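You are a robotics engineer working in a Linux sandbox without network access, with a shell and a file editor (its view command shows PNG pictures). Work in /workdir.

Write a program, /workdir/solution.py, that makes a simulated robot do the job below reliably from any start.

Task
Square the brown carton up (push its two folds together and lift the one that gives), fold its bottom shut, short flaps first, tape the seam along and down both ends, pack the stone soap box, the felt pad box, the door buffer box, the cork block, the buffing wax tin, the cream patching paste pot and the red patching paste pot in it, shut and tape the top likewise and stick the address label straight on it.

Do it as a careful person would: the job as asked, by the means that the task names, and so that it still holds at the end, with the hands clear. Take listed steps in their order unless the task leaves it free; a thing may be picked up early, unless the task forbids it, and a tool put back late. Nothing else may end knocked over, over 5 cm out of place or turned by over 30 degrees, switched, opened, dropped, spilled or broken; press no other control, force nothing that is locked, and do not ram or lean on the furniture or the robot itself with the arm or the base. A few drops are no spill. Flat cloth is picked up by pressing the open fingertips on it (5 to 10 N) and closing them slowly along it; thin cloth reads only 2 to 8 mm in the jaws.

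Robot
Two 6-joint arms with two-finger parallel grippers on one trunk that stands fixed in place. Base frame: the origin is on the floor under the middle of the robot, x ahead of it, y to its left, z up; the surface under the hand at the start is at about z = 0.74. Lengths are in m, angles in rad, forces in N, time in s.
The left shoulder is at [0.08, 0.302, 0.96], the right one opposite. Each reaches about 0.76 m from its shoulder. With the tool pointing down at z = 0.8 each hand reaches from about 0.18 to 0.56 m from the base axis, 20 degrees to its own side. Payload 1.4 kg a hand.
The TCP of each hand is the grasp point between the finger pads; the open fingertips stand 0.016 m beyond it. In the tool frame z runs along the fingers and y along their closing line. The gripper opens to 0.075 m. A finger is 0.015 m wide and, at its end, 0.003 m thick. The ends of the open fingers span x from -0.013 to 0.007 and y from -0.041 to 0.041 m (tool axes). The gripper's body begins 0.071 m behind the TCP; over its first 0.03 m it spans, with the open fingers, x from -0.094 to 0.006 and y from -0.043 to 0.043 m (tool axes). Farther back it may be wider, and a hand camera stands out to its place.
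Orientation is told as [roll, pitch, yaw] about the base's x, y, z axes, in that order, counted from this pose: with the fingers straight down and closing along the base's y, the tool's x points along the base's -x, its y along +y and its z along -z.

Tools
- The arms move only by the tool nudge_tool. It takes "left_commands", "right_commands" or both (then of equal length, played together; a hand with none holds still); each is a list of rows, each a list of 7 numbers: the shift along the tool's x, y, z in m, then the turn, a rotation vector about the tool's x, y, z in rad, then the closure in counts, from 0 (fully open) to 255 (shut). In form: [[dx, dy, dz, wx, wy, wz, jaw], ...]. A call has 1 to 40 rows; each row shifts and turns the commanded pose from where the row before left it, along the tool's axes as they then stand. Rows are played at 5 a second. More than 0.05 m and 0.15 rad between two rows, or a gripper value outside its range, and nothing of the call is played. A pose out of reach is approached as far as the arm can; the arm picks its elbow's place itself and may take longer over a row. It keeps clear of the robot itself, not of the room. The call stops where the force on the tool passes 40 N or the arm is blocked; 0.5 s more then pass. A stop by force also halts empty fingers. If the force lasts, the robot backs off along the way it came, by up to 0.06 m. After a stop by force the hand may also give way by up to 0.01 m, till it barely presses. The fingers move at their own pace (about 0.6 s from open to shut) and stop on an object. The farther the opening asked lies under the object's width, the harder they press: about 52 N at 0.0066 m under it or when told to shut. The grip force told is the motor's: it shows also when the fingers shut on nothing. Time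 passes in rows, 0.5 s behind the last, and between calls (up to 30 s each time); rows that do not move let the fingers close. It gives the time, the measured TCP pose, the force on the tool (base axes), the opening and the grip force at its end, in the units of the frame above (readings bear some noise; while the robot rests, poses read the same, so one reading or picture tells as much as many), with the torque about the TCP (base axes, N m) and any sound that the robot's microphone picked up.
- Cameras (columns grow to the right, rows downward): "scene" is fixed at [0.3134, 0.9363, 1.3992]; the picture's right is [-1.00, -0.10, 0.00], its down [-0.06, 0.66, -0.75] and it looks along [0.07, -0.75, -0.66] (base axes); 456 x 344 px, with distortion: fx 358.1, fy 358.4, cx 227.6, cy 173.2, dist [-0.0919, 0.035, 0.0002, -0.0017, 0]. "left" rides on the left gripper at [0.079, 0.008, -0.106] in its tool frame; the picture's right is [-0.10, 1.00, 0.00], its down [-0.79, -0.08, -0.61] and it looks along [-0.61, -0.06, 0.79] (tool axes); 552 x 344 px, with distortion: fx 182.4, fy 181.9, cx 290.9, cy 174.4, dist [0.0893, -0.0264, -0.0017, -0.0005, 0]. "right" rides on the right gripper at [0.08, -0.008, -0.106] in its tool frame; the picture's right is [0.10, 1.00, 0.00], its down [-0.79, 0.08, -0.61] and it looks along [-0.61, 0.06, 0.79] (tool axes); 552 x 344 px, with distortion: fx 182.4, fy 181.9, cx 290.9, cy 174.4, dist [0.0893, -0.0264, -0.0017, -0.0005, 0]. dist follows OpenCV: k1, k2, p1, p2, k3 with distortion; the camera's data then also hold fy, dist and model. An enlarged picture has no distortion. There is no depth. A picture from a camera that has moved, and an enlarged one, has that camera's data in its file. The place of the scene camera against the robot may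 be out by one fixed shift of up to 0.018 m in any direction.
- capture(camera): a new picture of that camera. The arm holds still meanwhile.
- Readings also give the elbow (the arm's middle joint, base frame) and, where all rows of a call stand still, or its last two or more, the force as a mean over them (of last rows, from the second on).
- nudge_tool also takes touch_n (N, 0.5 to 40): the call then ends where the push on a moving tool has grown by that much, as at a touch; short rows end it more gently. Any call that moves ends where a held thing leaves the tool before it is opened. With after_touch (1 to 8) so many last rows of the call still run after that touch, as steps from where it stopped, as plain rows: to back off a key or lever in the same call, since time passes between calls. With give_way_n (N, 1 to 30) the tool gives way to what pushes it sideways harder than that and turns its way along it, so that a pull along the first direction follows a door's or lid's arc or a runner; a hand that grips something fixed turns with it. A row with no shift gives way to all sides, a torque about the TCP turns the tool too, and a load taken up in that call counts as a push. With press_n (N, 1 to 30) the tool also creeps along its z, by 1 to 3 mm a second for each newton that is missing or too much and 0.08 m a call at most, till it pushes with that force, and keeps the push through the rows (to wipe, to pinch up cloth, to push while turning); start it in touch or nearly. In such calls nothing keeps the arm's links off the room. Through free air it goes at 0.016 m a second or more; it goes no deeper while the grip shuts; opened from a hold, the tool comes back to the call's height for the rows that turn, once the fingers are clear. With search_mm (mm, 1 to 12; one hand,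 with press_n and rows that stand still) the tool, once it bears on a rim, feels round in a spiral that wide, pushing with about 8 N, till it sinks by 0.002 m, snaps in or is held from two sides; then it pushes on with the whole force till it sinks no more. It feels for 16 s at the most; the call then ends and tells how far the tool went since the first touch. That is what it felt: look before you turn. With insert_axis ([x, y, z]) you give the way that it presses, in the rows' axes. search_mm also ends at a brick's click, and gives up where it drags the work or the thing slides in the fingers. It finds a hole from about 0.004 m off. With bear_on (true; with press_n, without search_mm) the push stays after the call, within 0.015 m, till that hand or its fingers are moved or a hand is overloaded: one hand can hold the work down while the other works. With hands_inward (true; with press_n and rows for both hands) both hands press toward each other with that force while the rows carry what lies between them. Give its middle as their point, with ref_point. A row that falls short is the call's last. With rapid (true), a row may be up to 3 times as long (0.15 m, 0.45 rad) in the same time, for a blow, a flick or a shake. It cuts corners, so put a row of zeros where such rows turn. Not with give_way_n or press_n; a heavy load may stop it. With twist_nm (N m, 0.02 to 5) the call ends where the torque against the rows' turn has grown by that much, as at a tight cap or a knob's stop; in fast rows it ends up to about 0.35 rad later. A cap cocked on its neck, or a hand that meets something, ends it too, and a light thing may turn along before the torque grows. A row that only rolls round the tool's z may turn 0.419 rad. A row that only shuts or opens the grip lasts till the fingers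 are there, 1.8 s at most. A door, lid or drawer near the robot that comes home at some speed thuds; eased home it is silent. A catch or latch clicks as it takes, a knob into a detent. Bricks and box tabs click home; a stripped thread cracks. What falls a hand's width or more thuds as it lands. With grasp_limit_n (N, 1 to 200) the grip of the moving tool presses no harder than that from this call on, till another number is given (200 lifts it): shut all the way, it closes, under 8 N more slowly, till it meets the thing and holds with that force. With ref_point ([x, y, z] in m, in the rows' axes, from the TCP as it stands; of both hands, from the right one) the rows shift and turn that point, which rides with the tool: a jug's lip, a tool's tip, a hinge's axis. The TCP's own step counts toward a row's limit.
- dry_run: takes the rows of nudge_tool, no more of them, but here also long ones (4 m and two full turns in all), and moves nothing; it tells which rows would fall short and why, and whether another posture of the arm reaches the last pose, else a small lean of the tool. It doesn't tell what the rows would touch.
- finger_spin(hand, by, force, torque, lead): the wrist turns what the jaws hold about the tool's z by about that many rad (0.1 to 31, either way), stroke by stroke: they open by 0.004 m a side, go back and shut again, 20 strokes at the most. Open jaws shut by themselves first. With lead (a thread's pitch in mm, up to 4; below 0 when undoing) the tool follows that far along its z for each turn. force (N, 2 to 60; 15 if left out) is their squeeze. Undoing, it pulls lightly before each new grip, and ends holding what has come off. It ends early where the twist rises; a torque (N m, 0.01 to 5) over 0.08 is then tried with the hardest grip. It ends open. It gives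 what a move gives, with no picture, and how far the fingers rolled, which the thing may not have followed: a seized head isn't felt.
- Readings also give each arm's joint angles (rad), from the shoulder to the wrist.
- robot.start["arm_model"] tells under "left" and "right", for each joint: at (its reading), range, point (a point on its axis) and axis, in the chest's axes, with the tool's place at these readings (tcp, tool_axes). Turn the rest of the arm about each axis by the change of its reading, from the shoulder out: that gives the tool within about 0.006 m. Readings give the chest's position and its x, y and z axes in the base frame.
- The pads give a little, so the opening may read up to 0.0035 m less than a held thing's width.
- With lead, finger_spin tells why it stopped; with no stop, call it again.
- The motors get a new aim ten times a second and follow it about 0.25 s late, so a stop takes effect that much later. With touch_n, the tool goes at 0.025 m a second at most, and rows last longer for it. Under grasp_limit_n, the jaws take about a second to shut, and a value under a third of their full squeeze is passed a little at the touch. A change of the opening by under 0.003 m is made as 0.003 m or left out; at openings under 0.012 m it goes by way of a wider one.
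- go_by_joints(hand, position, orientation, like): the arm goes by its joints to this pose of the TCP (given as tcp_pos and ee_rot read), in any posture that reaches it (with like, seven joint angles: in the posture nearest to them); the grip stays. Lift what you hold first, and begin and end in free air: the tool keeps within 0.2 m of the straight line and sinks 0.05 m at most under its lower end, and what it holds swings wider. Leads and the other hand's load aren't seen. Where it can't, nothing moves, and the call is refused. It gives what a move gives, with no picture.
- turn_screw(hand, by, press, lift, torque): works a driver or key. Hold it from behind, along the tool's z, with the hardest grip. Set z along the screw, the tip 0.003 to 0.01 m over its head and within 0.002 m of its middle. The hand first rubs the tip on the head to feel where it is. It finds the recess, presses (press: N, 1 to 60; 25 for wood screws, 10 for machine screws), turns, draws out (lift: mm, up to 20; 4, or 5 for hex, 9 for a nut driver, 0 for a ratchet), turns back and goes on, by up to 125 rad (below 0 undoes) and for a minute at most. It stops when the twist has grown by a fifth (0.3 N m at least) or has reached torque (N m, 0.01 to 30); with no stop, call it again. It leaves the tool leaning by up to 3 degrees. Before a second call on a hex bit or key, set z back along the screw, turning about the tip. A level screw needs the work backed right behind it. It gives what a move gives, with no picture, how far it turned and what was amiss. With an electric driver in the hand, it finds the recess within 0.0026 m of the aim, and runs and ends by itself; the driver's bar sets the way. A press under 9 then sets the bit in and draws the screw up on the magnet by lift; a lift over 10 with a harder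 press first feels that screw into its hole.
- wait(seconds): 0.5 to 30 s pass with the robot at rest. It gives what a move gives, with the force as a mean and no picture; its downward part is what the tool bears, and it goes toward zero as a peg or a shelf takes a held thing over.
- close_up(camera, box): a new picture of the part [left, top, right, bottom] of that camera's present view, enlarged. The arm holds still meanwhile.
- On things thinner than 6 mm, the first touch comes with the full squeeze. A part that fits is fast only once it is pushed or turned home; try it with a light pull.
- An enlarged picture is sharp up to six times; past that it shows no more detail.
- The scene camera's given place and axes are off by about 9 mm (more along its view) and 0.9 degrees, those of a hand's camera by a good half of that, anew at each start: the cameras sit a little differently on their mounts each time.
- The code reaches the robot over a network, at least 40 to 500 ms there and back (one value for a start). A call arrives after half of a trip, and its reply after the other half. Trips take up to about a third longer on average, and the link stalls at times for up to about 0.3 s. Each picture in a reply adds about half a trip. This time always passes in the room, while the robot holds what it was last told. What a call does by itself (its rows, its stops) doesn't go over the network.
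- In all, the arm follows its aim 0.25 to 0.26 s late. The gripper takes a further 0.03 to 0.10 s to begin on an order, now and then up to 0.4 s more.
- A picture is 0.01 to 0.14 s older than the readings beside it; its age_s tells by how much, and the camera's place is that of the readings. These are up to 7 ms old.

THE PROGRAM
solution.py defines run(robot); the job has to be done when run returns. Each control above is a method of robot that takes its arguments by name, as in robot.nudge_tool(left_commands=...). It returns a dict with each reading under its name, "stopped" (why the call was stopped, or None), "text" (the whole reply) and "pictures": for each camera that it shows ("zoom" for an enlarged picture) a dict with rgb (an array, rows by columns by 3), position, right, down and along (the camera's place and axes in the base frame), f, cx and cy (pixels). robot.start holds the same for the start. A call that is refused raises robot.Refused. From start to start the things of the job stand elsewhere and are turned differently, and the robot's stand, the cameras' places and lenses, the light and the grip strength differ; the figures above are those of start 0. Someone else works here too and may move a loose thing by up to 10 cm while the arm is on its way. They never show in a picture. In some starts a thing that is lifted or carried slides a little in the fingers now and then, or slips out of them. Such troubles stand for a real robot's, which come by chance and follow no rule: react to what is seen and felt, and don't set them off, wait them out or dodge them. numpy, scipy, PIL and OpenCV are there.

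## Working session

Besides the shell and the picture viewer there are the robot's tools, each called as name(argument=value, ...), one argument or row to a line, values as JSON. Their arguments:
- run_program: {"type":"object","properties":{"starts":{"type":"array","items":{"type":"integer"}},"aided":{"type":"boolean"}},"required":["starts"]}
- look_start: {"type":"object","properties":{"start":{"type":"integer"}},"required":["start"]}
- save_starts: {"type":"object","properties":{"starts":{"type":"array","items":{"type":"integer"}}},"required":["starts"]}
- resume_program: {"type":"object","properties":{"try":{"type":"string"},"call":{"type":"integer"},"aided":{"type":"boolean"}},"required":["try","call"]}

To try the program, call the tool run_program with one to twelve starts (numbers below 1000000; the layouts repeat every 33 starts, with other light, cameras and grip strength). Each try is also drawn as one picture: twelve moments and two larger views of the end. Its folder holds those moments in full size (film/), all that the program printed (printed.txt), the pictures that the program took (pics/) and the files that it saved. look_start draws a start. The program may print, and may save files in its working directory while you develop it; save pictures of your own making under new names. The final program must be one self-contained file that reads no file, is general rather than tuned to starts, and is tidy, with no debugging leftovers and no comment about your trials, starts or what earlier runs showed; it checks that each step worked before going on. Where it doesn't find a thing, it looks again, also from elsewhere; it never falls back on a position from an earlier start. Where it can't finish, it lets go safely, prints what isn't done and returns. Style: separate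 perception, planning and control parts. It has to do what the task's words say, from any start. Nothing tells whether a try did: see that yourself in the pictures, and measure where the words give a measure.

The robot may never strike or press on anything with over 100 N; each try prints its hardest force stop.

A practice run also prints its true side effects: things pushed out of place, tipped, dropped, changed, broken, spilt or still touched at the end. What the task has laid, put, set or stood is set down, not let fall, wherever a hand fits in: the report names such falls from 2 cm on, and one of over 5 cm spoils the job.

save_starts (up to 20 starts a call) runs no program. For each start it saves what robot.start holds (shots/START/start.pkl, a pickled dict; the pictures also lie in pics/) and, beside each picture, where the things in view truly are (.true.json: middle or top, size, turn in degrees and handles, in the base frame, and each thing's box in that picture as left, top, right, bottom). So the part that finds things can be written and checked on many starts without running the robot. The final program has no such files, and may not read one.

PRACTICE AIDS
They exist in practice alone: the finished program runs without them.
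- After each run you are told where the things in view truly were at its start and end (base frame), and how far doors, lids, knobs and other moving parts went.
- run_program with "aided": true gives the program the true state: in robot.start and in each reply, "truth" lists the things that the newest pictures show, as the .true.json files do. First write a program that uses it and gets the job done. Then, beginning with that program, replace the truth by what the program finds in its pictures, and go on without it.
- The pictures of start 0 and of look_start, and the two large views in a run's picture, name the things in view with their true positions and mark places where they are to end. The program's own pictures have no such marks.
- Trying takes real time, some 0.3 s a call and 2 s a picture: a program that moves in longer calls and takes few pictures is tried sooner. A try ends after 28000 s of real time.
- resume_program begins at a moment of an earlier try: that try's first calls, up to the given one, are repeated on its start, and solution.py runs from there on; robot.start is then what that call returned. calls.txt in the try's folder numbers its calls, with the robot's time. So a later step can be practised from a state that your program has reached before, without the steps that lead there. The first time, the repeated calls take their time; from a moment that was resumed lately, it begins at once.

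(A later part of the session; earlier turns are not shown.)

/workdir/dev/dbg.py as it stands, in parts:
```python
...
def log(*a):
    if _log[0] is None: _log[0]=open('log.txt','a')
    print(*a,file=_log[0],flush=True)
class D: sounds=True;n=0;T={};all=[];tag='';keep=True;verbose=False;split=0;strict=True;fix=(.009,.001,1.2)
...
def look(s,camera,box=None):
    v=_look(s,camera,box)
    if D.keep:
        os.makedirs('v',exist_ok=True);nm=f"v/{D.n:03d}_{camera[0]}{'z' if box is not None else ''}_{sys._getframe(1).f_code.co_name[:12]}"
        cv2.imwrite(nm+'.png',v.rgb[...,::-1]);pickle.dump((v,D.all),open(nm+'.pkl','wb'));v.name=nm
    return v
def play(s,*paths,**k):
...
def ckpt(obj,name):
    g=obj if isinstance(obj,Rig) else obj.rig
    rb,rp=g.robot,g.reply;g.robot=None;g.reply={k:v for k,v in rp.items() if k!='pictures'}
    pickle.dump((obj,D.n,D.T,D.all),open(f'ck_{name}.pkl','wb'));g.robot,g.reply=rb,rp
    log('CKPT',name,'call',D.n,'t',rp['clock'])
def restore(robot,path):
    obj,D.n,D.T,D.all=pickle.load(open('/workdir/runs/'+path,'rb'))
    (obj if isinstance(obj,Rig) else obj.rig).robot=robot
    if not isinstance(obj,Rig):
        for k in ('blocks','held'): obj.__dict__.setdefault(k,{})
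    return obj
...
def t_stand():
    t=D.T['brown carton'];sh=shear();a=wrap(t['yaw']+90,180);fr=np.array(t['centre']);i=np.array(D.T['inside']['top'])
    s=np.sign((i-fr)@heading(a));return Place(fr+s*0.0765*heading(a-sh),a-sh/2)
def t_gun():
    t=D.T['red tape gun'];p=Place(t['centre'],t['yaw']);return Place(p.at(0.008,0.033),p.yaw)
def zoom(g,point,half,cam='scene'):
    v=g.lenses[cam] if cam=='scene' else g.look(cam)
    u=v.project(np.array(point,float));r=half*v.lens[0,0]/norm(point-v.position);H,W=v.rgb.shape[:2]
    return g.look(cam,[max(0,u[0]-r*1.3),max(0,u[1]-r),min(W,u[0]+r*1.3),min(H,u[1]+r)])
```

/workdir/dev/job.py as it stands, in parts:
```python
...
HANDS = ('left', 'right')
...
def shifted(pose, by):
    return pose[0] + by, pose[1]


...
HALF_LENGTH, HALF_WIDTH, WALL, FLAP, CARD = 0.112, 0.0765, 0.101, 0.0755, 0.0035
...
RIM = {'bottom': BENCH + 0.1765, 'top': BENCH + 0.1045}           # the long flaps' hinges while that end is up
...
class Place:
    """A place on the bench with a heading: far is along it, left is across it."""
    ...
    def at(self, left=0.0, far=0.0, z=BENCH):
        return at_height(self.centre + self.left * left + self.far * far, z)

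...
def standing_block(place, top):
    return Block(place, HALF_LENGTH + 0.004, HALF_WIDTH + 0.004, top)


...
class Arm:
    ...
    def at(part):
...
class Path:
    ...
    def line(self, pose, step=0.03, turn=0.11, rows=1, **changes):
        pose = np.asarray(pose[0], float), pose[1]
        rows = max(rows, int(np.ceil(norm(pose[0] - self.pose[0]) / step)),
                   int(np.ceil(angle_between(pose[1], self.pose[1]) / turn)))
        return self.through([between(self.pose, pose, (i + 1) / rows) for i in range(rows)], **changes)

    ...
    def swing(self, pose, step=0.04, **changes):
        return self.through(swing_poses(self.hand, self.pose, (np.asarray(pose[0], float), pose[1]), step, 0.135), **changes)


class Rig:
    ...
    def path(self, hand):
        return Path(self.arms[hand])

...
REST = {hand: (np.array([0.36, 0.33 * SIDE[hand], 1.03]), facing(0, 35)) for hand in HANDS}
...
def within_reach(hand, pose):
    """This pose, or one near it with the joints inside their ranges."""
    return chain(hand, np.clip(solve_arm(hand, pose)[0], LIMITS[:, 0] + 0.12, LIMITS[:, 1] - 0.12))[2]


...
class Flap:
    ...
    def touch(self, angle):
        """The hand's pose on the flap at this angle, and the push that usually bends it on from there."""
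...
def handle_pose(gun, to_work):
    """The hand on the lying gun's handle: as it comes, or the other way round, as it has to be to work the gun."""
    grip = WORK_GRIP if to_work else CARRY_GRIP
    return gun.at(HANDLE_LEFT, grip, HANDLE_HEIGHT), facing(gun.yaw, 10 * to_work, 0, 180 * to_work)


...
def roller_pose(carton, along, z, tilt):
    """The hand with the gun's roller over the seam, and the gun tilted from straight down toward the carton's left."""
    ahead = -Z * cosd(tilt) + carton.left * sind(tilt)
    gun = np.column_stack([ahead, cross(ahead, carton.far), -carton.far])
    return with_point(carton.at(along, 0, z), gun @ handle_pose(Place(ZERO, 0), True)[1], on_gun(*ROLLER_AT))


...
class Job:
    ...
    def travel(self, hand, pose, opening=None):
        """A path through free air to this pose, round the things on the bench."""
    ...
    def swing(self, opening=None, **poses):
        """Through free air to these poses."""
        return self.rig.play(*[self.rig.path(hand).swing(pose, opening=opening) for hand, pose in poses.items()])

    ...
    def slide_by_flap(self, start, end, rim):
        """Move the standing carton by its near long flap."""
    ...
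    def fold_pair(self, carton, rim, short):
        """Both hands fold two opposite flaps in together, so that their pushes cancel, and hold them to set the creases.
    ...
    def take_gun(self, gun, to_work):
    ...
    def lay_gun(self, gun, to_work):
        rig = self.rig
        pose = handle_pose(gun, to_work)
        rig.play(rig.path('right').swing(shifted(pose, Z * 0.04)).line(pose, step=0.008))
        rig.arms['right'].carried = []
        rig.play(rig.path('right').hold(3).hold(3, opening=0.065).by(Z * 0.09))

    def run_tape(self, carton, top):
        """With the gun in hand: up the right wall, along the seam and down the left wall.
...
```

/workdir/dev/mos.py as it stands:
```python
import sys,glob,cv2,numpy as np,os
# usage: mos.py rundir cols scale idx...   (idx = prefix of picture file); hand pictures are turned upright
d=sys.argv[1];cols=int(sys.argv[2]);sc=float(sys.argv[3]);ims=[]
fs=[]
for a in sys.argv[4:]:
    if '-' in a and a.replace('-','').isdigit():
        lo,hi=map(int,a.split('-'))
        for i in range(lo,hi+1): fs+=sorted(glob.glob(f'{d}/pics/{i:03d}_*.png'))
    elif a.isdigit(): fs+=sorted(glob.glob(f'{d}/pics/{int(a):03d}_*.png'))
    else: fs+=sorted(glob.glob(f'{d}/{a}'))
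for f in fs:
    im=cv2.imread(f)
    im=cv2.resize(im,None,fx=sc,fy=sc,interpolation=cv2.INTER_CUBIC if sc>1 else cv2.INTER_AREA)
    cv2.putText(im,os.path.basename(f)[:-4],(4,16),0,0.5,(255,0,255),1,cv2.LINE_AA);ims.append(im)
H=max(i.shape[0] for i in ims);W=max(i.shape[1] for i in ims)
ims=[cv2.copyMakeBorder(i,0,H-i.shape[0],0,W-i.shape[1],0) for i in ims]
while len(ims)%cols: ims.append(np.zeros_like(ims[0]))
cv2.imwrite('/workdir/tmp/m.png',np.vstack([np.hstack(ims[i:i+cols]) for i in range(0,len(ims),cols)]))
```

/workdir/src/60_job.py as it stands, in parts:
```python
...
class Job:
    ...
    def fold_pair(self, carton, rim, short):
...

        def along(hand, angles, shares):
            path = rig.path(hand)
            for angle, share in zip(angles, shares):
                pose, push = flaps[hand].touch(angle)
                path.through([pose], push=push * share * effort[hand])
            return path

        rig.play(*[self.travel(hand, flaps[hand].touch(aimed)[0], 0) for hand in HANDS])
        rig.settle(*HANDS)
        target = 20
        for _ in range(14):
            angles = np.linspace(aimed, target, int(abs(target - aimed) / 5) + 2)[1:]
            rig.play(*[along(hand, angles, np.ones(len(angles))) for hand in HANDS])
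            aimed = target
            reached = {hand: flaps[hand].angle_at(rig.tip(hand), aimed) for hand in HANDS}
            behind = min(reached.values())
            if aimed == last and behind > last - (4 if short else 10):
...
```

```bash
cd /workdir; cat dev/dbg.py dev/dry.py dev/build.py dev/lg.sh dev/ov.py dev/lay.py
```

```text
import time,pickle,os,sys,json,traceback
import job
from job import *
np.set_printoptions(precision=4,suppress=True,linewidth=200)
_log=[None]
def log(*a):
    if _log[0] is None: _log[0]=open('log.txt','a')
    print(*a,file=_log[0],flush=True)
class D: sounds=True;n=0;T={};all=[];tag='';keep=True;verbose=False;split=0;strict=True;fix=(.009,.001,1.2)
_call=Rig.call;_look=Rig.look;_play=Rig.play
def note(r):
    for t in r.get('truth',[]):
        t=dict(t)
        for k in ('centre','top'):
            if k in t: t[k]=(about_z(rad(D.fix[2]))@t[k]+[D.fix[0],D.fix[1],0]).round(4).tolist()
        if 'yaw' in t: t['yaw']+=D.fix[2]
        D.T[t['name'].replace('brown carton ','')]=dict(t,n=D.n)
    if 'truth' in r: D.all=r['truth']
def call(s,tool,**k):
    r=_call(s,tool,**k);D.n+=1;note(r)
    for l in r.get('text','').split('\n'):
        if l and ':' not in l[:45] and tool not in('capture','close_up'): log(f'    #{D.n} NOTE',l)
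    if r.get('heard') and D.sounds: log(f'    #{D.n} heard',r['heard'])
    return r
def look(s,camera,box=None):
    v=_look(s,camera,box)
    if D.keep:
        os.makedirs('v',exist_ok=True);nm=f"v/{D.n:03d}_{camera[0]}{'z' if box is not None else ''}_{sys._getframe(1).f_code.co_name[:12]}"
        cv2.imwrite(nm+'.png',v.rgb[...,::-1]);pickle.dump((v,D.all),open(nm+'.pkl','wb'));v.name=nm
    return v
def play(s,*paths,**k):
    for p in paths:
        m=min(reach_margin(p.hand,r[0]) for r in p.rows)
        if m<0: log('  !! margin',p.hand,round(m,2),[np.degrees(solve_arm(p.hand,r[0])[0]).round() for r in p.rows if reach_margin(p.hand,r[0])==m][0])
        if m<-0.1 and D.strict: raise Exception('margin')
    fr=sys._getframe(1)
    n=max(len(p.rows) for p in paths)
    if D.split and n>D.split and fr.f_code.co_name!='swing':
        import copy
        for i in range(0,n,D.split):
            qs=[copy.copy(p) for p in paths]
            for q in qs: q.rows=q.rows[i:i+D.split] or q.rows[-1:]
            ok=_play(s,*qs,**k)
            if not ok or i+D.split>=n: break
            show(s,f' .{i+D.split}',[p.hand for p in paths])
    else: ok=_play(s,*paths,**k)
    if not ok: log(f'  STOP #{D.n} {fr.f_code.co_name}:{fr.f_lineno}',s.stop[:150])
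    tag=fr.f_code.co_name
    if tag=='roll':
        L=fr.f_locals;p,R=s.pose('right');q=p+R@on_gun(*ROLLER_AT)-L['carton'].centre
        tag='roll %.0f %.0f %.0f'%(q@L['carton'].left*1e3,q@L['carton'].far*1e3,(q[2]+BENCH-L['top'])*1e3)
    if D.verbose: show(s,tag,[p.hand for p in paths],True)
    if not ok and D.strict and 'left the tool' not in s.stop and 'touch_n' not in k: s.look('scene');raise Exception('stop')
    return ok
Rig.call=call;Rig.look=look;Rig.play=play
def state():
    o=[]
    for k,t in D.T.items():
        if t['n']>=D.n and 'now' in t and abs(t['now'])>2.5 and 'wall' not in k: o.append(f"{''.join(w[0] for w in k.split())}={t['now']:.0f}")
    if any(k.endswith('wall') and t['n']>=D.n for k,t in D.T.items()): o.append(f'W={90-shear():.1f}')
    t=D.T.get('brown carton')
    if t and t['n']>=D.n: o.append(f"|{[round(x*1000) for x in t['centre']]} y{t['yaw']:.0f} t{t['tilt']}")
    return ' '.join(sorted(o))
def show(g,tag='',hands=HANDS,st=True):
    o=f"#{D.n} t={g.reply['clock']:.0f} {tag}"
    for h in hands:
        p,R=g.pose(h)
        o+=f" {h[0].upper()}{(p*1000).round().astype(int).tolist()} e{(g.miss(h)*1000).round().astype(int).tolist()} F{np.round(g.reply[h+'_wrist_force']).astype(int).tolist()} w{g.width(h)*1000:.0f}"
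    log((o+(' '+state() if st else '')).replace(', ',','))
def ckpt(obj,name):
    g=obj if isinstance(obj,Rig) else obj.rig
    rb,rp=g.robot,g.reply;g.robot=None;g.reply={k:v for k,v in rp.items() if k!='pictures'}
    pickle.dump((obj,D.n,D.T,D.all),open(f'ck_{name}.pkl','wb'));g.robot,g.reply=rb,rp
    log('CKPT',name,'call',D.n,'t',rp['clock'])
def restore(robot,path):
    obj,D.n,D.T,D.all=pickle.load(open('/workdir/runs/'+path,'rb'))
    (obj if isinstance(obj,Rig) else obj.rig).robot=robot
    if not isinstance(obj,Rig):
        for k in ('blocks','held'): obj.__dict__.setdefault(k,{})
    return obj
def shear():
    ws=[(v['n'],v['now'] if 'back' not in k else 180-v['now']) for k,v in D.T.items() if k.endswith('wall')]
    return 90-max(ws)[1]
def t_flat():
    t=D.T['brown carton'];return Place(t['centre'],t['yaw']+90)
def t_lying():
    t=D.T['brown carton'];p=Place(t['centre'],wrap(t['yaw']+90,180));return Place(p.at(-0.0765*sind(shear())),p.yaw)
def t_stand():
    t=D.T['brown carton'];sh=shear();a=wrap(t['yaw']+90,180);fr=np.array(t['centre']);i=np.array(D.T['inside']['top'])
    s=np.sign((i-fr)@heading(a));return Place(fr+s*0.0765*heading(a-sh),a-sh/2)
def t_gun():
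    t=D.T['red tape gun'];p=Place(t['centre'],t['yaw']);return Place(p.at(0.008,0.033),p.yaw)
def zoom(g,point,half,cam='scene'):
    v=g.lenses[cam] if cam=='scene' else g.look(cam)
    u=v.project(np.array(point,float));r=half*v.lens[0,0]/norm(point-v.position);H,W=v.rgb.shape[:2]
    return g.look(cam,[max(0,u[0]-r*1.3),max(0,u[1]-r),min(W,u[0]+r*1.3),min(H,u[1]+r)])
from dbg import *
import dbg
from s_tape import full,body
class Dry: out=[];quiet=False
def dplay(s,*paths,**k):
    fr=sys._getframe(1);n=max(len(p.rows) for p in paths);o=''
    cur={h:s.arms[h] for h in HANDS};hh=9;bd=9
    for i in range(n):
        for p in paths:
            a=s.arms[p.hand];a.goal,a.opening,a.push=p.rows[min(i,len(p.rows)-1)]
        b=[full(h,cur[h].goal,hand_hull(cur[h].opening)) for h in HANDS]
        hh=min(hh,(cdist(b[0][0],b[1][0])-b[0][1][:,None]-b[1][1]).min());bd=min(bd,*[body(m[:-2],r[:-2]) for m,r in b])
    ms=[min(reach_margin(p.hand,r[0]) for r in p.rows) for p in paths]
    if not Dry.quiet or min(ms)<.03 or hh<.01 or bd<0: print(f'{fr.f_code.co_name}:{fr.f_lineno} rows {n}',*[f'{p.hand[0]} {m:.2f}' for p,m in zip(paths,ms)],'hands %.3f body %.3f'%(hh,bd),'  <<<' if min(ms)<.03 or hh<.01 or bd<0 else '')
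    return True
Rig.play=dplay;Rig.pose=lambda s,h:s.arms[h].goal;Rig.wait=lambda s,t:None;Rig.look=lambda *a,**k:None
def dry(path='052_start9/ck_short.pkl'):
    j=restore(None,path)
    for h in HANDS: j.rig.arms[h].goal=REST[h]
    return j
import glob,sys
src=''.join(open(f).read() for f in sorted(glob.glob('/workdir/src/*.py')))
open('/workdir/dev/job.py','w').write(src.rstrip()+'\n')
if 'final' in sys.argv: open('/workdir/solution.py','w').write(src.rstrip()+'\n')
#!/bin/bash
for d in /workdir/runs/${1}_*; do [ $(ls -d /workdir/runs/${1}_* | wc -l) -gt 1 ] && echo "== $d"
cut -c1-${3:-190} $d/log.txt | uniq | head -${2:-70}; tail -8 $d/printed.txt 2>/dev/null| cut -c1-200; done
from dbg import *
import glob
def draw(v,im,pts,col,closed=False):
    pts=np.array(pts,float)
    if closed: pts=np.vstack([pts,pts[:1]])
    P=np.vstack([np.linspace(a,b,12) for a,b in zip(pts,pts[1:])]) if len(pts)>1 else pts
    u=v.project(P)
    if len(u)==1: cv2.circle(im,tuple((u[0]*16).astype(int)),40,col,1,cv2.LINE_AA,4)
    else: cv2.polylines(im,[(u*16).astype(np.int32)],False,col,1,cv2.LINE_AA,4)
def views(run,pat='*'): return [pickle.load(open(f,'rb'))[0] for f in sorted(glob.glob(f'/workdir/runs/{run}/v/{pat}.pkl'))]
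def save(ims,cols=3,sc=1,name='m'):
    H=max(i.shape[0] for i in ims);W=max(i.shape[1] for i in ims)
    ims=[cv2.copyMakeBorder(i,0,H-i.shape[0],0,W-i.shape[1],0) for i in ims]
    while len(ims)%cols: ims.append(np.zeros_like(ims[0]))
    m=np.vstack([np.hstack(ims[i:i+cols]) for i in range(0,len(ims),cols)])
    if sc!=1: m=cv2.resize(m,None,fx=sc,fy=sc,interpolation=cv2.INTER_AREA)
    cv2.imwrite(f'/workdir/tmp/{name}.png',m[...,::-1])
from dbg import *
import glob
def layout(s):
    T={}
    for f in glob.glob(f'/workdir/shots/{s}/pics/*.true.json'):
        for t in json.load(open(f))['things']:
            k=t['name']
            if 'pot' in k: k+=str(t['centre'])
            T[k]=t
    i=T.get('brown carton inside')
    if i: a=i['yaw']+90;c=np.array(i['top'])+heading(a)*0.045
    elif 'brown carton' in T: i=T['brown carton'];a=i['yaw']+90;c=np.array(i['centre'])
    else: a=0;c=np.zeros(3)
    c[2]=BENCH
    return T,c,a
if __name__=='__main__':
  for s in range(33):
    T,c,a=layout(s);g=T.get('red tape gun');lb=T.get('address label');l=heading(a+90);f=heading(a)
    goods=[np.array(t['centre']) for k,t in T.items() if any(w in k for w in('box','pot','tin','cork'))]
    near=sorted(goods,key=lambda p:norm((p-c)[:2]))[:2]
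    print(s,c[:2].round(2),int(a),'gun',g and np.round(g['centre'][:2],2),'lab',lb and (np.round(lb['centre'][:2],2),int(lb['yaw'])),'goods(f,l)',*[np.round([(p-c)@f,(p-c)@l],2) for p in near],len(goods))
```

```bash
cd /workdir; cat src/30_calibration.py src/40_eyes.py
```

```text
# ======================================================================================================================
# Perception
# ======================================================================================================================

FINGER_BOX = [200, 110, 380, 222]                # the part of a hand picture that holds the fingertips
FINGER_MARK = np.array([0.0058, 0.003, 0.016])    # what shows as a finger's end, from its pad's face (tool axes)


class Chart:
    """A level grid for pictures seen from straight above: rows run toward the robot, columns to its right."""

    def __init__(self, xs, ys, cell):
        self.x, self.y, self.cell = xs[1], ys[1], cell
        self.shape = int((xs[1] - xs[0]) / cell), int((ys[1] - ys[0]) / cell)

    def place(self, column, row, z):
        return np.stack(np.broadcast_arrays(self.x - row * self.cell, self.y - column * self.cell, z), -1)

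    def points(self, z):
        rows, columns = np.indices(self.shape)
        return self.place(columns, rows, z)

    def cells(self, points):
        points = np.asarray(points, float)
        return np.stack([self.y - points[..., 1], self.x - points[..., 0]], -1) / self.cell


def lit(view):
    """The pixels that aren't the black of the fingers or of the label feeder."""
    value = cv2.GaussianBlur(view.rgb.max(2), (0, 0), 1)
    return value > 0.5 * np.percentile(value, 75)


class Grain:
    """Spots of the bench's grain in one hand picture: their places as first guessed, their looks and their rays."""

    def __init__(self, view):
        reach = 1.3 * (view.position[2] - BENCH)
        x, y = view.position[:2]
        chart = Chart((max(0.2, x - reach), min(0.85, x + reach)), (y - reach, y + reach), 0.001)
        points = chart.points(BENCH)
        clear = cv2.erode(lit(view).astype(np.uint8), np.ones((7, 7), np.uint8), borderValue=0)
        mask = view.sample(points, clear) * (np.hypot(points[..., 0] - x, points[..., 1] - y) < reach)
        image = view.sample(points, np.ascontiguousarray(view.rgb[..., 2]), cv2.INTER_CUBIC)
        sift = cv2.SIFT_create(contrastThreshold=0.015)
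        spots = {spot.pt: cv2.KeyPoint(*spot.pt, spot.size, 0, spot.response, spot.octave)
                 for spot in sift.detect(image, mask) if spot.size < 20}
        spots, self.looks = sift.compute(image, list(spots.values()))
        places = np.array([chart.place(spot.pt[0] - 0.25, spot.pt[1] - 0.25, BENCH) for spot in spots]).reshape(-1, 3)
        self.view, self.rays = view, (places - view.position) @ view.axes

    def places(self):
        rays = self.rays @ self.view.axes.T
        return (self.view.position + rays * (BENCH - self.view.position[2]) / rays[:, 2:])[:, :2]

    def shared_with(self, other, within):
        """The rays, in both pictures, of well spread spots that both show; None if there are too few."""
        if min(len(self.rays), len(other.rays)) < 12:
            return None
        here, there = self.places(), other.places()
        apart = cdist(here, there)
        mine, theirs = np.flatnonzero(apart.min(1) < within), np.flatnonzero(apart.min(0) < 0.06)
        if min(len(mine), len(theirs)) < 12:
            return None
        apart, a, b = apart[np.ix_(mine, theirs)], self.looks[mine], other.looks[theirs]
        unlike = np.where(apart < max(within, 0.03), (a ** 2).sum(1)[:, None] + (b ** 2).sum(1) - 2 * a @ b.T, 1e8)
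        best, second = np.partition(unlike, 1, axis=1)[:, :2].T
        choice = unlike.argmin(1)
        good = np.flatnonzero((best < 0.6 * second) & (best < 280 ** 2) & (apart[np.arange(len(mine)), choice] < within))
        good = good[np.argsort(best[good])]
        good = good[np.unique(np.round(here[mine[good]] / 0.02), axis=0, return_index=True)[1]]
        mine, theirs = mine[good], theirs[choice[good]]
        if len(mine) >= 8 and within > 0.01:
            fits = cv2.findHomography(here[mine], there[theirs], cv2.RANSAC, 0.0012)[1]
            kept = np.flatnonzero(fits) if fits is not None else []
            mine, theirs = mine[kept], theirs[kept]
        return (self.rays[mine], other.rays[theirs]) if len(mine) >= 8 else None


def finger_ends(view):
    """(tool point, ray) for each fingertip that stands clear in an enlarged picture of FINGER_BOX."""
    value = cv2.GaussianBlur(view.rgb.max(2).astype(np.float32), (0, 0), 0.7)
    found = []
    for side in (-1, 1) if view.opening > 0.01 else (0,):
        mark = FINGER_MARK * [1, side, 1] + Y * side * view.opening / 2
        position, axes = view.tool
        column, row = view.project(position + axes @ mark).round().astype(int)
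        top, left = max(row - 45, 0), max(column - 45, 0)
        patch = value[top:row + 60, left:column + 46]
        dark = patch < np.percentile(patch, 8) + 0.3 * (np.percentile(patch, 70) - np.percentile(patch, 8))
        parts = cv2.connectedComponents(dark.astype(np.uint8), connectivity=4)[1]
        if not parts[-1].any():
            continue
        rows, columns = np.nonzero(parts == np.bincount(parts[-1][parts[-1] > 0]).argmax())
        end = rows <= rows.min() + 3
        if rows.min() > 2 and np.ptp(columns[end]) < 22 and np.ptp(columns[rows <= rows.min() + 15]) < 34:
            found.append((mark, view.local_rays([left + columns[end].mean(), top + rows.min()])[0]))
    return found


class Calibration:
    """Finds how the arms truly stand: pictures taken from many postures have to agree on the bench's grain."""

    # For each arm: joint offsets, give under load, play, and the camera's shift and turn on its mount.
    SPREAD = np.concatenate([rad([3.0] * 6), rad([0.01, 0.03, 0.15, 0.12, 0.3, 0.06]), rad([0.01] + [0.1] * 5),
                             [0.007, 0.003, 0.008], rad([0.6] * 3)])
    POSTURE_SPREAD = rad(0.15)

    def __init__(self, arms):
        self.arms = arms
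        self.views, self.grains, self.pairs, self.marks = [], [], [], []
        self.moved = np.zeros(48)

    def add(self, view):
        self.views.append(view)
        self.grains.append(Grain(view))

    def add_fingers(self, view):
        ends = finger_ends(view)
        self.marks += [(view.camera, mark, ray) for mark, ray in ends]
        return len(ends)

    def camera(self, view, own):
        """A picture's camera pose, and its motion (shift at the origin, turn) for each unknown that bears on it."""
        arm = self.arms[view.camera]
        weight, exerted = joint_torques(arm.hand, view.joints, view.loads)
        pivots, joint_axes, (tcp, axes) = chain(arm.hand, view.joints + arm.bending(view.joints, view.loads)[0] + own)
        position = tcp + axes @ arm.mount[0]
        joints = np.vstack([np.cross(pivots, joint_axes).T, joint_axes.T])
        mount = np.block([[axes, np.cross(position, axes.T).T], [np.zeros((3, 3)), axes]])
        moment = weight - exerted
        motion = np.hstack([joints, joints * moment, joints * np.tanh(moment / 0.05), mount, joints])
        return position, axes @ arm.mount[1], motion

    @staticmethod
    def on_bench(camera, rays):
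        position, axes, motion = camera
        rays = rays @ axes.T
        rays = rays / rays[:, 2:]
        points = position + rays * (BENCH - position[2])
        shifts = motion[None, :3] + np.cross(motion[3:].T[None], points[:, None]).transpose(0, 2, 1)
        return points[:, :2], shifts[:, :2] - rays[:, :2, None] * shifts[:, 2:]

    def solve(self):
        """Sets the arms' models. Returns the usual gap left between two pictures of one spot."""
        own = np.zeros((len(self.views), 6))
        for within, rounds in ((0.09, 10), (0.005, 5), (0.003, 4)):
            pairs = [(i, j, self.grains[i].shared_with(self.grains[j], within))
                     for i, j in itertools.combinations(range(len(self.views)), 2)]
            self.pairs = [(i, j, *shared) for i, j, shared in pairs if shared]
            if not self.pairs:
                return np.inf
            gap = self.adjust(own, within / 3, rounds)
        return gap

    def adjust(self, own, first_gap, rounds):
        count = len(self.views)
        spread = np.concatenate([self.SPREAD, self.SPREAD, np.full(6 * count, self.POSTURE_SPREAD)])
        columns = [np.r_[24 * HANDS.index(view.camera) + np.arange(24), 48 + 6 * i + np.arange(6)]
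                   for i, view in enumerate(self.views)]
        for step in range(rounds):
            normal = np.diag(1 / spread ** 2)
            pull = np.concatenate([self.moved, own.ravel()]) / spread ** 2
            cameras = [self.camera(view, own[i]) for i, view in enumerate(self.views)]
            gaps = []
            for i, j, rays_i, rays_j in self.pairs:
                (a, motion_a), (b, motion_b) = self.on_bench(cameras[i], rays_i), self.on_bench(cameras[j], rays_j)
                gaps.append(np.linalg.norm(a - b, axis=1))
                scale = max(0.0006, first_gap * 0.55 ** step)
                trust = 1 / (0.0012 * (1 + (gaps[-1] / scale) ** 2)) * min(1.0, 0.004 / scale)
                rows = (np.concatenate([motion_a, -motion_b], 2) * trust[:, None, None]).reshape(-1, 60)
                used = np.concatenate([columns[i], columns[j]])
                np.add.at(normal, np.ix_(used, used), rows.T @ rows)
                np.add.at(pull, used, rows.T @ ((a - b) * trust[:, None]).ravel())
            for hand, mark, ray in self.marks:
                position, axes = self.arms[hand].mount
                way = unit(axes @ ray)
                across = np.eye(3) - np.outer(way, way)
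                gap = across @ (position - mark)
                rows = np.hstack([across, np.cross(np.eye(3), way).T * (way @ (mark - position))])
                trust = 1 / (0.0003 ** 2 * (1 + (scale < 0.003) * (norm(gap) / 0.001) ** 2))
                used = 24 * HANDS.index(hand) + np.arange(18, 24)
                normal[np.ix_(used, used)] += trust * rows.T @ rows
                pull[used] += trust * rows.T @ gap
            change = -np.linalg.solve(normal, pull)
            self.moved += change[:48]
            own += change[48:].reshape(-1, 6)
            for hand, part in zip(HANDS, change[:48].reshape(2, 24)):
                arm = self.arms[hand]
                arm.offset, arm.give, arm.play = arm.offset + part[:6], arm.give + part[6:12], arm.play + part[12:18]
                arm.mount = arm.mount[0] + part[18:21], turned(part[21:]) @ arm.mount[1]
        for i, view in enumerate(self.views):
            view.position, view.axes = self.camera(view, own[i])[:2]
        self.own, self.normal = own, normal
        return float(np.median(np.concatenate(gaps)))


class Eyes:
    def __init__(self, rig):
        self.rig = rig
```

View /workdir/start0/pics/000_scene.png

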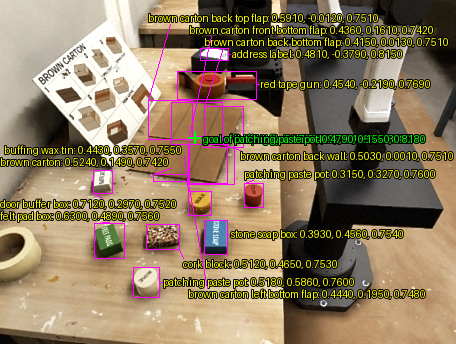

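```bash
cd /workdir; cat > solution.py <<'E'
import sys; sys.path.insert(0,'/workdir/dev')
from dbg import *
def run(robot):
    j=restore(robot,'052_start9/ck_short.pkl');g=rig=j.rig
    D.verbose=True
    c=t_stand();log(c.centre,c.yaw);j.blocks['carton']=standing_block(c,0.995)
    g.play(*[j.travel(h,REST[h]) for h in HANDS])
    j.slide_by_flap(c,Place([.44,-.03],52),RIM['bottom']);g.look('scene')
    c=t_stand();log(c.centre,c.yaw);ckpt(j,'slid')
    j.fold_pair(c,RIM['bottom'],False);zoom(g,c.at(0,0,.93),.2)
    if D.T['back bottom flap']['now']<45: return
    c=t_stand();j.blocks['carton']=standing_block(c,0.965)
    g.play(*[j.travel(h,REST[h]) for h in HANDS]);g.look('right');ckpt(j,'long')
    gun=t_gun()
    j.take_gun(gun,False)
    spot=Place(gun.at(0,-0.05),70)
    j.lay_gun(spot,False);g.look('scene')
    gun=t_gun();ckpt(j,'turned')
    j.take_gun(gun,True)
    g.play(g.path('right').line(within_reach('right',shifted(g.arms['right'].goal,[-0.08,0,0.1]))).swing(roller_pose(c,-0.2,0.95,5)))
    g.look('scene');ckpt(j,'gun')
    j.run_tape(c,RIM['bottom']+CARD/2);zoom(g,c.at(0,0,.93),.2);g.look('left');ckpt(j,'taped')
    g.play(g.path('right').swing(roller_pose(c,-0.15,1.0,5)))
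    g.play(g.path('right').swing(within_reach('right',shifted(handle_pose(gun,True),[-0.08,0,0.14]))))
    j.lay_gun(gun,True)
    g.play(*[j.travel(h,REST[h]) for h in HANDS]);zoom(g,c.at(0,0,.93),.2);ckpt(j,'laid')
E
python3 dev/build.py
```

```text
(no output)
```

resume_program(
  try="runs/052_start9",
  call=83,
  aided=true,
)

```text
start 9: the program ran to its end; ended at 209 s after 19 calls; force stops 0; side effects: none; picture: runs/068_start9/film.png
truly, at the start (base frame, m): brown carton middle [0.498, -0.03, 0.742], turned -98.0 degrees; stone soap box middle [0.429, 0.272, 0.754], turned -140.0 degrees; brown carton inside top [0.454, -0.024, 0.818], turned -98.0 degrees; felt pad box middle [0.559, 0.254, 0.756], turned 136.0 degrees; door buffer box middle [0.51, 0.42, 0.752], turned 135.0 degrees; cork block middle [0.682, 0.232, 0.753], turned 36.0 degrees; buffing wax tin middle [0.374, 0.162, 0.755], turned 38.0 degrees; patching paste pot middle [0.417, 0.404, 0.76], turned 57.0 degrees; patching paste pot middle [0.702, 0.341, 0.76], turned -101.0 degrees; address label middle [0.611, -0.557, 0.815], turned -79.0 degrees; brown carton front bottom flap middle [0.41, -0.018, 0.742], turned to 0.0 degrees (shut 90.0, open 0.0); brown carton back bottom flap middle [0.389, -0.166, 0.751], turned to 0.0 degrees (shut 90.0, open 0.0); brown carton left bottom flap middle [0.419, 0.016, 0.748], turned to 0.0 degrees (shut 90.0, open 0.0); brown carton back wall middle [0.477, -0.179, 0.751], turned to 178.0 degrees (shut 90.0, open 0.0); brown carton left wall middle [0.503, 0.005, 0.748], turned to 2.0 degrees (shut 90.0, open 0.0); brown carton right wall middle [0.472, -0.214, 0.744], turned to 2.0 degrees (shut 90.0, open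 0.0)
truly, at the end (base frame, m): brown carton middle [0.421, -0.044, 0.866], turned -37.0 degrees; brown carton inside top [0.468, 0.017, 0.911], turned -37.0 degrees; buffing wax tin middle [0.372, 0.201, 0.755], turned 35.0 degrees; patching paste pot middle [0.417, 0.404, 0.76], turned 57.0 degrees; address label middle [0.611, -0.557, 0.815], turned -79.0 degrees; brown carton front bottom flap middle [0.421, -0.044, 0.955], turned to 0.5 degrees (shut 90.0, open 0.0); brown carton back bottom flap middle [0.52, 0.075, 0.955], turned to -1.2 degrees (shut 90.0, open 0.0); brown carton left bottom flap middle [0.411, 0.059, 0.912], turned to 91.7 degrees (shut 90.0, open 0.0); brown carton right bottom flap middle [0.529, -0.028, 0.912], turned to 91.2 degrees (shut 90.0, open 0.0); brown carton left wall middle [0.381, 0.083, 0.866], turned to 87.7 degrees (shut 90.0, open 0.0); brown carton back wall middle [0.519, 0.074, 0.866], turned to 92.3 degrees (shut 90.0, open 0.0); brown carton right wall middle [0.559, -0.053, 0.866], turned to 87.7 degrees (shut 90.0, open 0.0); brown carton front top flap middle [0.421, -0.044, 0.778], turned to 0.5 degrees (shut 90.0, open 0.0); brown carton left top flap middle [0.381, 0.083, 0.782], turned to -0.0 degrees (shut 90.0, open 0.0); brown carton right top flap middle [0.559, -0.053, 0.782], turned to -0.0 degrees (shut 90.0, open 0.0); red tape gun middle [0.504, -0.37, 0.769], turned 6.0 degrees
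truly, parts that move: brown carton front bottom flap turns from 90 (shut) to 0 (open) degrees: 0 at the start, -0.8 to 1.3 on the way, 0.5 at the end; brown carton back bottom flap turns from 90 (shut) to 0 (open) degrees: 0 at the start, -1.5 to 0.5 on the way, -1.2 at the end; brown carton left bottom flap turns from 90 (shut) to 0 (open) degrees: 0 at the start, 0 to 97.9 on the way, 91.7 at the end; brown carton back wall turns from 90 (shut) to 0 (open) degrees: 178 at the start, 91.1 to 178 on the way, 92.3 at the end; brown carton left wall turns from 90 (shut) to 0 (open) degrees: 2 at the start, 2 to 88.9 on the way, 87.7 at the end; brown carton right wall turns from 90 (shut) to 0 (open) degrees: 2 at the start, 2 to 88.9 on the way, 87.7 at the end; brown carton right bottom flap turns from 90 (shut) to 0 (open) degrees: 91.6 at the start, 91.2 to 91.6 on the way, 91.2 at the end; brown carton right top flap turns from 90 (shut) to 0 (open) degrees: -0 at the start, -0 to -0 on the way, -0 at the end
```

```bash
cd /workdir; dev/lg.sh 068; rm -f tmp/m.png; python3 dev/mos.py runs/068_start9 2 1 'v/*.png'
```

```text
[0.4186 0.0056 0.74  ] 14.650000000000006
    #84 NOTE left joints allow a turn about the tool's z of: [2.094, -2.269]
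    #84 NOTE right joints allow a turn about the tool's z of: [2.269, -2.094]
#84 t=172 run L[361,329,1035] e[1,-1,6] F[4,0,2] w0 R[361,-329,1031] e[1,1,1] F[3,2,4] w0 W=88.9 lbf=92 rbf=92 |[344,-13,866] y-75 t90
    #85 NOTE left joints allow a turn about the tool's z of: [1.571, -2.618]
#85 t=175 slide_by_flap L[338,12,1026] e[1,-4,2] F[-4,4,-3] w60 W=88.9 lbf=92 rbf=92 |[344,-13,866] y-75 t90
    #86 NOTE left joints allow a turn about the tool's z of: [1.571, -2.618]
#86 t=176 settle L[337,16,1025] e[0,0,1] F[2,-2,0] w60 W=88.9 lbf=92 rbf=92 |[344,-13,866] y-75 t90
    #87 NOTE left joints allow a turn about the tool's z of: [1.571, -2.618]
#87 t=181 slide_by_flap L[344,-14,976] e[0,-1,4] F[0,1,3] w2 W=88.9 lbf=92 rbf=92 |[343,-13,866] y-75 t89
    #88 NOTE left joints allow a turn about the tool's z of: [2.269, -1.745]
#88 t=184 slide_by_flap L[392,-85,977] e[-1,5,5] F[-6,9,-4] w2 W=88.8 lbf=92 rbf=92 |[390,-84,866] y-39 t90
    #89 NOTE left joints allow a turn about the tool's z of: [2.269, -1.745]
#89 t=185 settle L[391,-87,977] e[-2,3,5] F[-6,9,0] w2 W=88.8 lbf=92 rbf=92 |[389,-85,866] y-38 t89
    #90 NOTE left joints allow a turn about the tool's z of: [2.269, -1.745]
#90 t=186 settle L[390,-88,976] e[-3,3,4] F[-3,5,3] w2 W=88.8 lbf=92 rbf=92 |[389,-85,866] y-38 t89
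    #91 NOTE left joints allow a turn about the tool's z of: [2.269, -1.745]
#91 t=188 slide_by_flap L[371,-77,1014] e[1,-6,-10] F[0,2,-4] w30 W=88.8 lbf=92 rbf=92 |[390,-83,866] y-38 t90
[ 0.4379 -0.0235  0.74  ] 51.59999999999999
CKPT slid call 92 t 188.5
    #93 NOTE left joints allow a turn about the tool's z of: [2.094, -2.094]
    #93 NOTE right joints allow a turn about the tool's z of: [2.443, -1.745]
#93 t=191 fold_pair L[495,66,983] e[3,-1,-1] F[0,1,3] w0 R[368,-117,978] e[1,0,-2] F[1,0,3] w0 W=88.6 lbf=92 rbf=91 |[404,-66,889] y-38 t99
    #94 NOTE left joints allow a turn about the tool's z of: [2.094, -2.094]
    #94 NOTE right joints allow a turn about the tool's z of: [2.443, -1.745]
#94 t=192 settle L[494,66,979] e[3,-1,-4] F[4,-1,2] w0 R[368,-116,977] e[1,1,-3] F[5,0,2] w0 W=88.6 lbf=92 rbf=91 |[405,-64,891] y-38 t100
    #95 NOTE left joints allow a turn about the tool's z of: [2.094, -2.094]
    #95 NOTE right joints allow a turn about the tool's z of: [2.443, -1.745]
#95 t=193 settle L[495,67,978] e[3,0,-5] F[-1,0,-3] w0 R[367,-116,980] e[0,1,0] F[4,0,0] w0 W=88.5 lbf=92 rbf=91 |[405,-63,892] y-38 t100
    #96 NOTE left joints allow a turn about the tool's z of: [2.269, -1.92]
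    #96 NOTE right joints allow a turn about the tool's z of: [2.269, -1.92]
#96 t=196 fold_pair L[440,7,974] e[-30,-25,-18] F[4,-3,0] w0 R[400,-73,986] e[8,7,3] F[-5,-4,-1] w0 W=88.5 lbf=92 rbf=91 |[400,-68,884] y-39 t97
    #97 NOTE left joints allow a turn about the tool's z of: [2.269, -1.92]
    #97 NOTE right joints allow a turn about the tool's z of: [2.269, -1.92]
#97 t=198 fold_pair L[433,7,956] e[-23,-8,-23] F[2,0,3] w0 R[406,-58,960] e[-3,1,-17] F[-4,-3,-1] w0 W=88.5 lbf=92 rbf=91 |[409,-57,896] y-39 t102
    #98 NOTE left joints allow a turn about the tool's z of: [2.269, -1.92]
    #98 NOTE right joints allow a turn about the tool's z of: [2.269, -1.92]
#98 t=200 fold_pair L[430,4,916] e[-13,7,-27] F[1,1,4] w0 R[407,-54,915] e[-15,-10,-28] F[1,-1,3] w0 W=88.4 lbf=92 rbf=91 |[421,-41,866] y-39 t90
    #99 NOTE left joints allow a turn about the tool's z of: [2.269, -1.92]
    #99 NOTE right joints allow a turn about the tool's z of: [2.269, -1.92]
#99 t=201 fold_pair L[431,3,907] e[-11,8,-24] F[1,0,4] w0 R[410,-52,911] e[-12,-8,-21] F[1,-1,3] w0 W=88.2 lbf=98 rbf=91 |[421,-41,866] y-39 t90
    #101 NOTE left joints allow a turn about the tool's z of: [2.094, -1.92]
    #101 NOTE right joints allow a turn about the tool's z of: [2.269, -1.92]
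#101 t=209 fold_pair L[458,8,1038] e[4,-5,3] F[0,0,-3] w0 R[415,-55,1041] e[4,3,7] F[-1,0,-2] w0 W=87.7 lbf=92 rbf=91 |[431,-34,866] y-36 t90
```

View /workdir/tmp/m.png

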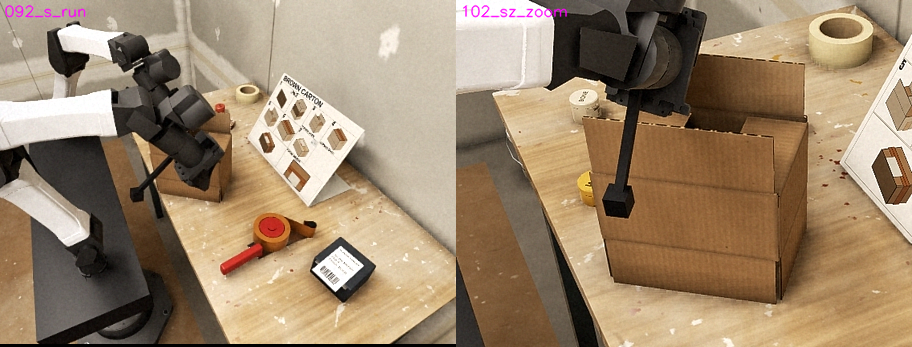

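```bash
cd /workdir; python3 - <<'E'
import re
p='src/60_job.py';s=open(p).read()
s=s.replace("""        rig.play(*[self.travel(hand, flaps[hand].touch(aimed)[0], 0) for hand in HANDS])
""","""        first = {hand: flaps[hand].touch(aimed)[0] for hand in HANDS}
        rig.play(*[self.travel(hand, shifted(first[hand], Z * 0.05), 0).line(first[hand]) for hand in HANDS])
""")
open(p,'w').write(s)
p='dev/dbg.py';s=open(p).read()
s=s.replace("if l and ':' not in l[:45] and tool","if l and ':' not in l[:45] and 'joints allow' not in l and tool")
open(p,'w').write(s)
p='solution.py';s=open(p).read()
a=s.index("    c=t_stand();log(c.centre,c.yaw);j.blocks");b=s.index("    j.fold_pair")
s=s[:a]+"    c=t_stand()\n"+s[b:]
s=s.replace("052_start9/ck_short","068_start9/ck_slid")
open(p,'w').write(s)
E
python3 dev/build.py; cat solution.py | head -8
```

```text
import sys; sys.path.insert(0,'/workdir/dev')
from dbg import *
def run(robot):
    j=restore(robot,'068_start9/ck_slid.pkl');g=rig=j.rig
    D.verbose=True
    c=t_stand()
    j.fold_pair(c,RIM['bottom'],False);zoom(g,c.at(0,0,.93),.2)
    if D.T['back bottom flap']['now']<45: return
```

resume_program(
  try="runs/068_start9",
  call=92,
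  aided=true,
)

```text
start 9: the program ran to its end; ended at 311 s after 54 calls; force stops 0; side effects: none; picture: runs/069_start9/film.png
truly, at the start (base frame, m): brown carton middle [0.498, -0.03, 0.742], turned -98.0 degrees; stone soap box middle [0.429, 0.272, 0.754], turned -140.0 degrees; brown carton inside top [0.454, -0.024, 0.818], turned -98.0 degrees; felt pad box middle [0.559, 0.254, 0.756], turned 136.0 degrees; door buffer box middle [0.51, 0.42, 0.752], turned 135.0 degrees; cork block middle [0.682, 0.232, 0.753], turned 36.0 degrees; buffing wax tin middle [0.374, 0.162, 0.755], turned 38.0 degrees; patching paste pot middle [0.417, 0.404, 0.76], turned 57.0 degrees; patching paste pot middle [0.702, 0.341, 0.76], turned -101.0 degrees; address label middle [0.611, -0.557, 0.815], turned -79.0 degrees; brown carton front bottom flap middle [0.41, -0.018, 0.742], turned to 0.0 degrees (shut 90.0, open 0.0); brown carton back bottom flap middle [0.389, -0.166, 0.751], turned to 0.0 degrees (shut 90.0, open 0.0); brown carton left bottom flap middle [0.419, 0.016, 0.748], turned to 0.0 degrees (shut 90.0, open 0.0); brown carton back wall middle [0.477, -0.179, 0.751], turned to 178.0 degrees (shut 90.0, open 0.0); brown carton left wall middle [0.503, 0.005, 0.748], turned to 2.0 degrees (shut 90.0, open 0.0); brown carton right wall middle [0.472, -0.214, 0.744], turned to 2.0 degrees (shut 90.0, open 0.0)
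truly, at the end (base frame, m): brown carton middle [0.378, -0.095, 0.866], turned -37.0 degrees; brown carton inside top [0.425, -0.034, 0.911], turned -37.0 degrees; felt pad box middle [0.559, 0.254, 0.756], turned 136.0 degrees; cork block middle [0.682, 0.232, 0.753], turned 36.0 degrees; buffing wax tin middle [0.372, 0.201, 0.755], turned 35.0 degrees; patching paste pot middle [0.702, 0.341, 0.76], turned -101.0 degrees; address label middle [0.611, -0.557, 0.815], turned -79.0 degrees; brown carton front bottom flap middle [0.401, -0.064, 0.917], turned to 90.3 degrees (shut 90.0, open 0.0); red tape gun middle [0.494, -0.406, 0.769], turned 69.0 degrees; brown carton right bottom flap middle [0.487, -0.079, 0.912], turned to 91.4 degrees (shut 90.0, open 0.0); brown carton left wall middle [0.338, 0.032, 0.866], turned to 87.4 degrees (shut 90.0, open 0.0); brown carton left bottom flap middle [0.368, 0.008, 0.912], turned to 91.6 degrees (shut 90.0, open 0.0); brown carton right wall middle [0.516, -0.103, 0.866], turned to 87.4 degrees (shut 90.0, open 0.0); brown carton front top flap middle [0.378, -0.094, 0.778], turned to 0.5 degrees (shut 90.0, open 0.0); brown carton back bottom flap middle [0.453, -0.007, 0.917], turned to 90.3 degrees (shut 90.0, open 0.0); brown carton back wall middle [0.476, 0.024, 0.866], turned to 92.6 degrees (shut 90.0, open 0.0)
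truly, parts that move: brown carton front bottom flap turns from 90 (shut) to 0 (open) degrees: 0 at the start, -0.8 to 90.4 on the way, 90.3 at the end; brown carton back bottom flap turns from 90 (shut) to 0 (open) degrees: 0 at the start, 0 to 90.3 on the way, 90.3 at the end; brown carton left bottom flap turns from 90 (shut) to 0 (open) degrees: 0 at the start, 0 to 91.8 on the way, 91.6 at the end; brown carton back wall turns from 90 (shut) to 0 (open) degrees: 178 at the start, 91.1 to 178 on the way, 92.6 at the end; brown carton left wall turns from 90 (shut) to 0 (open) degrees: 2 at the start, 2 to 88.9 on the way, 87.4 at the end; brown carton right wall turns from 90 (shut) to 0 (open) degrees: 2 at the start, 2 to 88.9 on the way, 87.4 at the end; brown carton right bottom flap turns from 90 (shut) to 0 (open) degrees: 91.6 at the start, 91.4 to 91.6 on the way, 91.4 at the end; brown carton right top flap turns from 90 (shut) to 0 (open) degrees: -0 at the start, -0 to -0 on the way, -0 at the end
```

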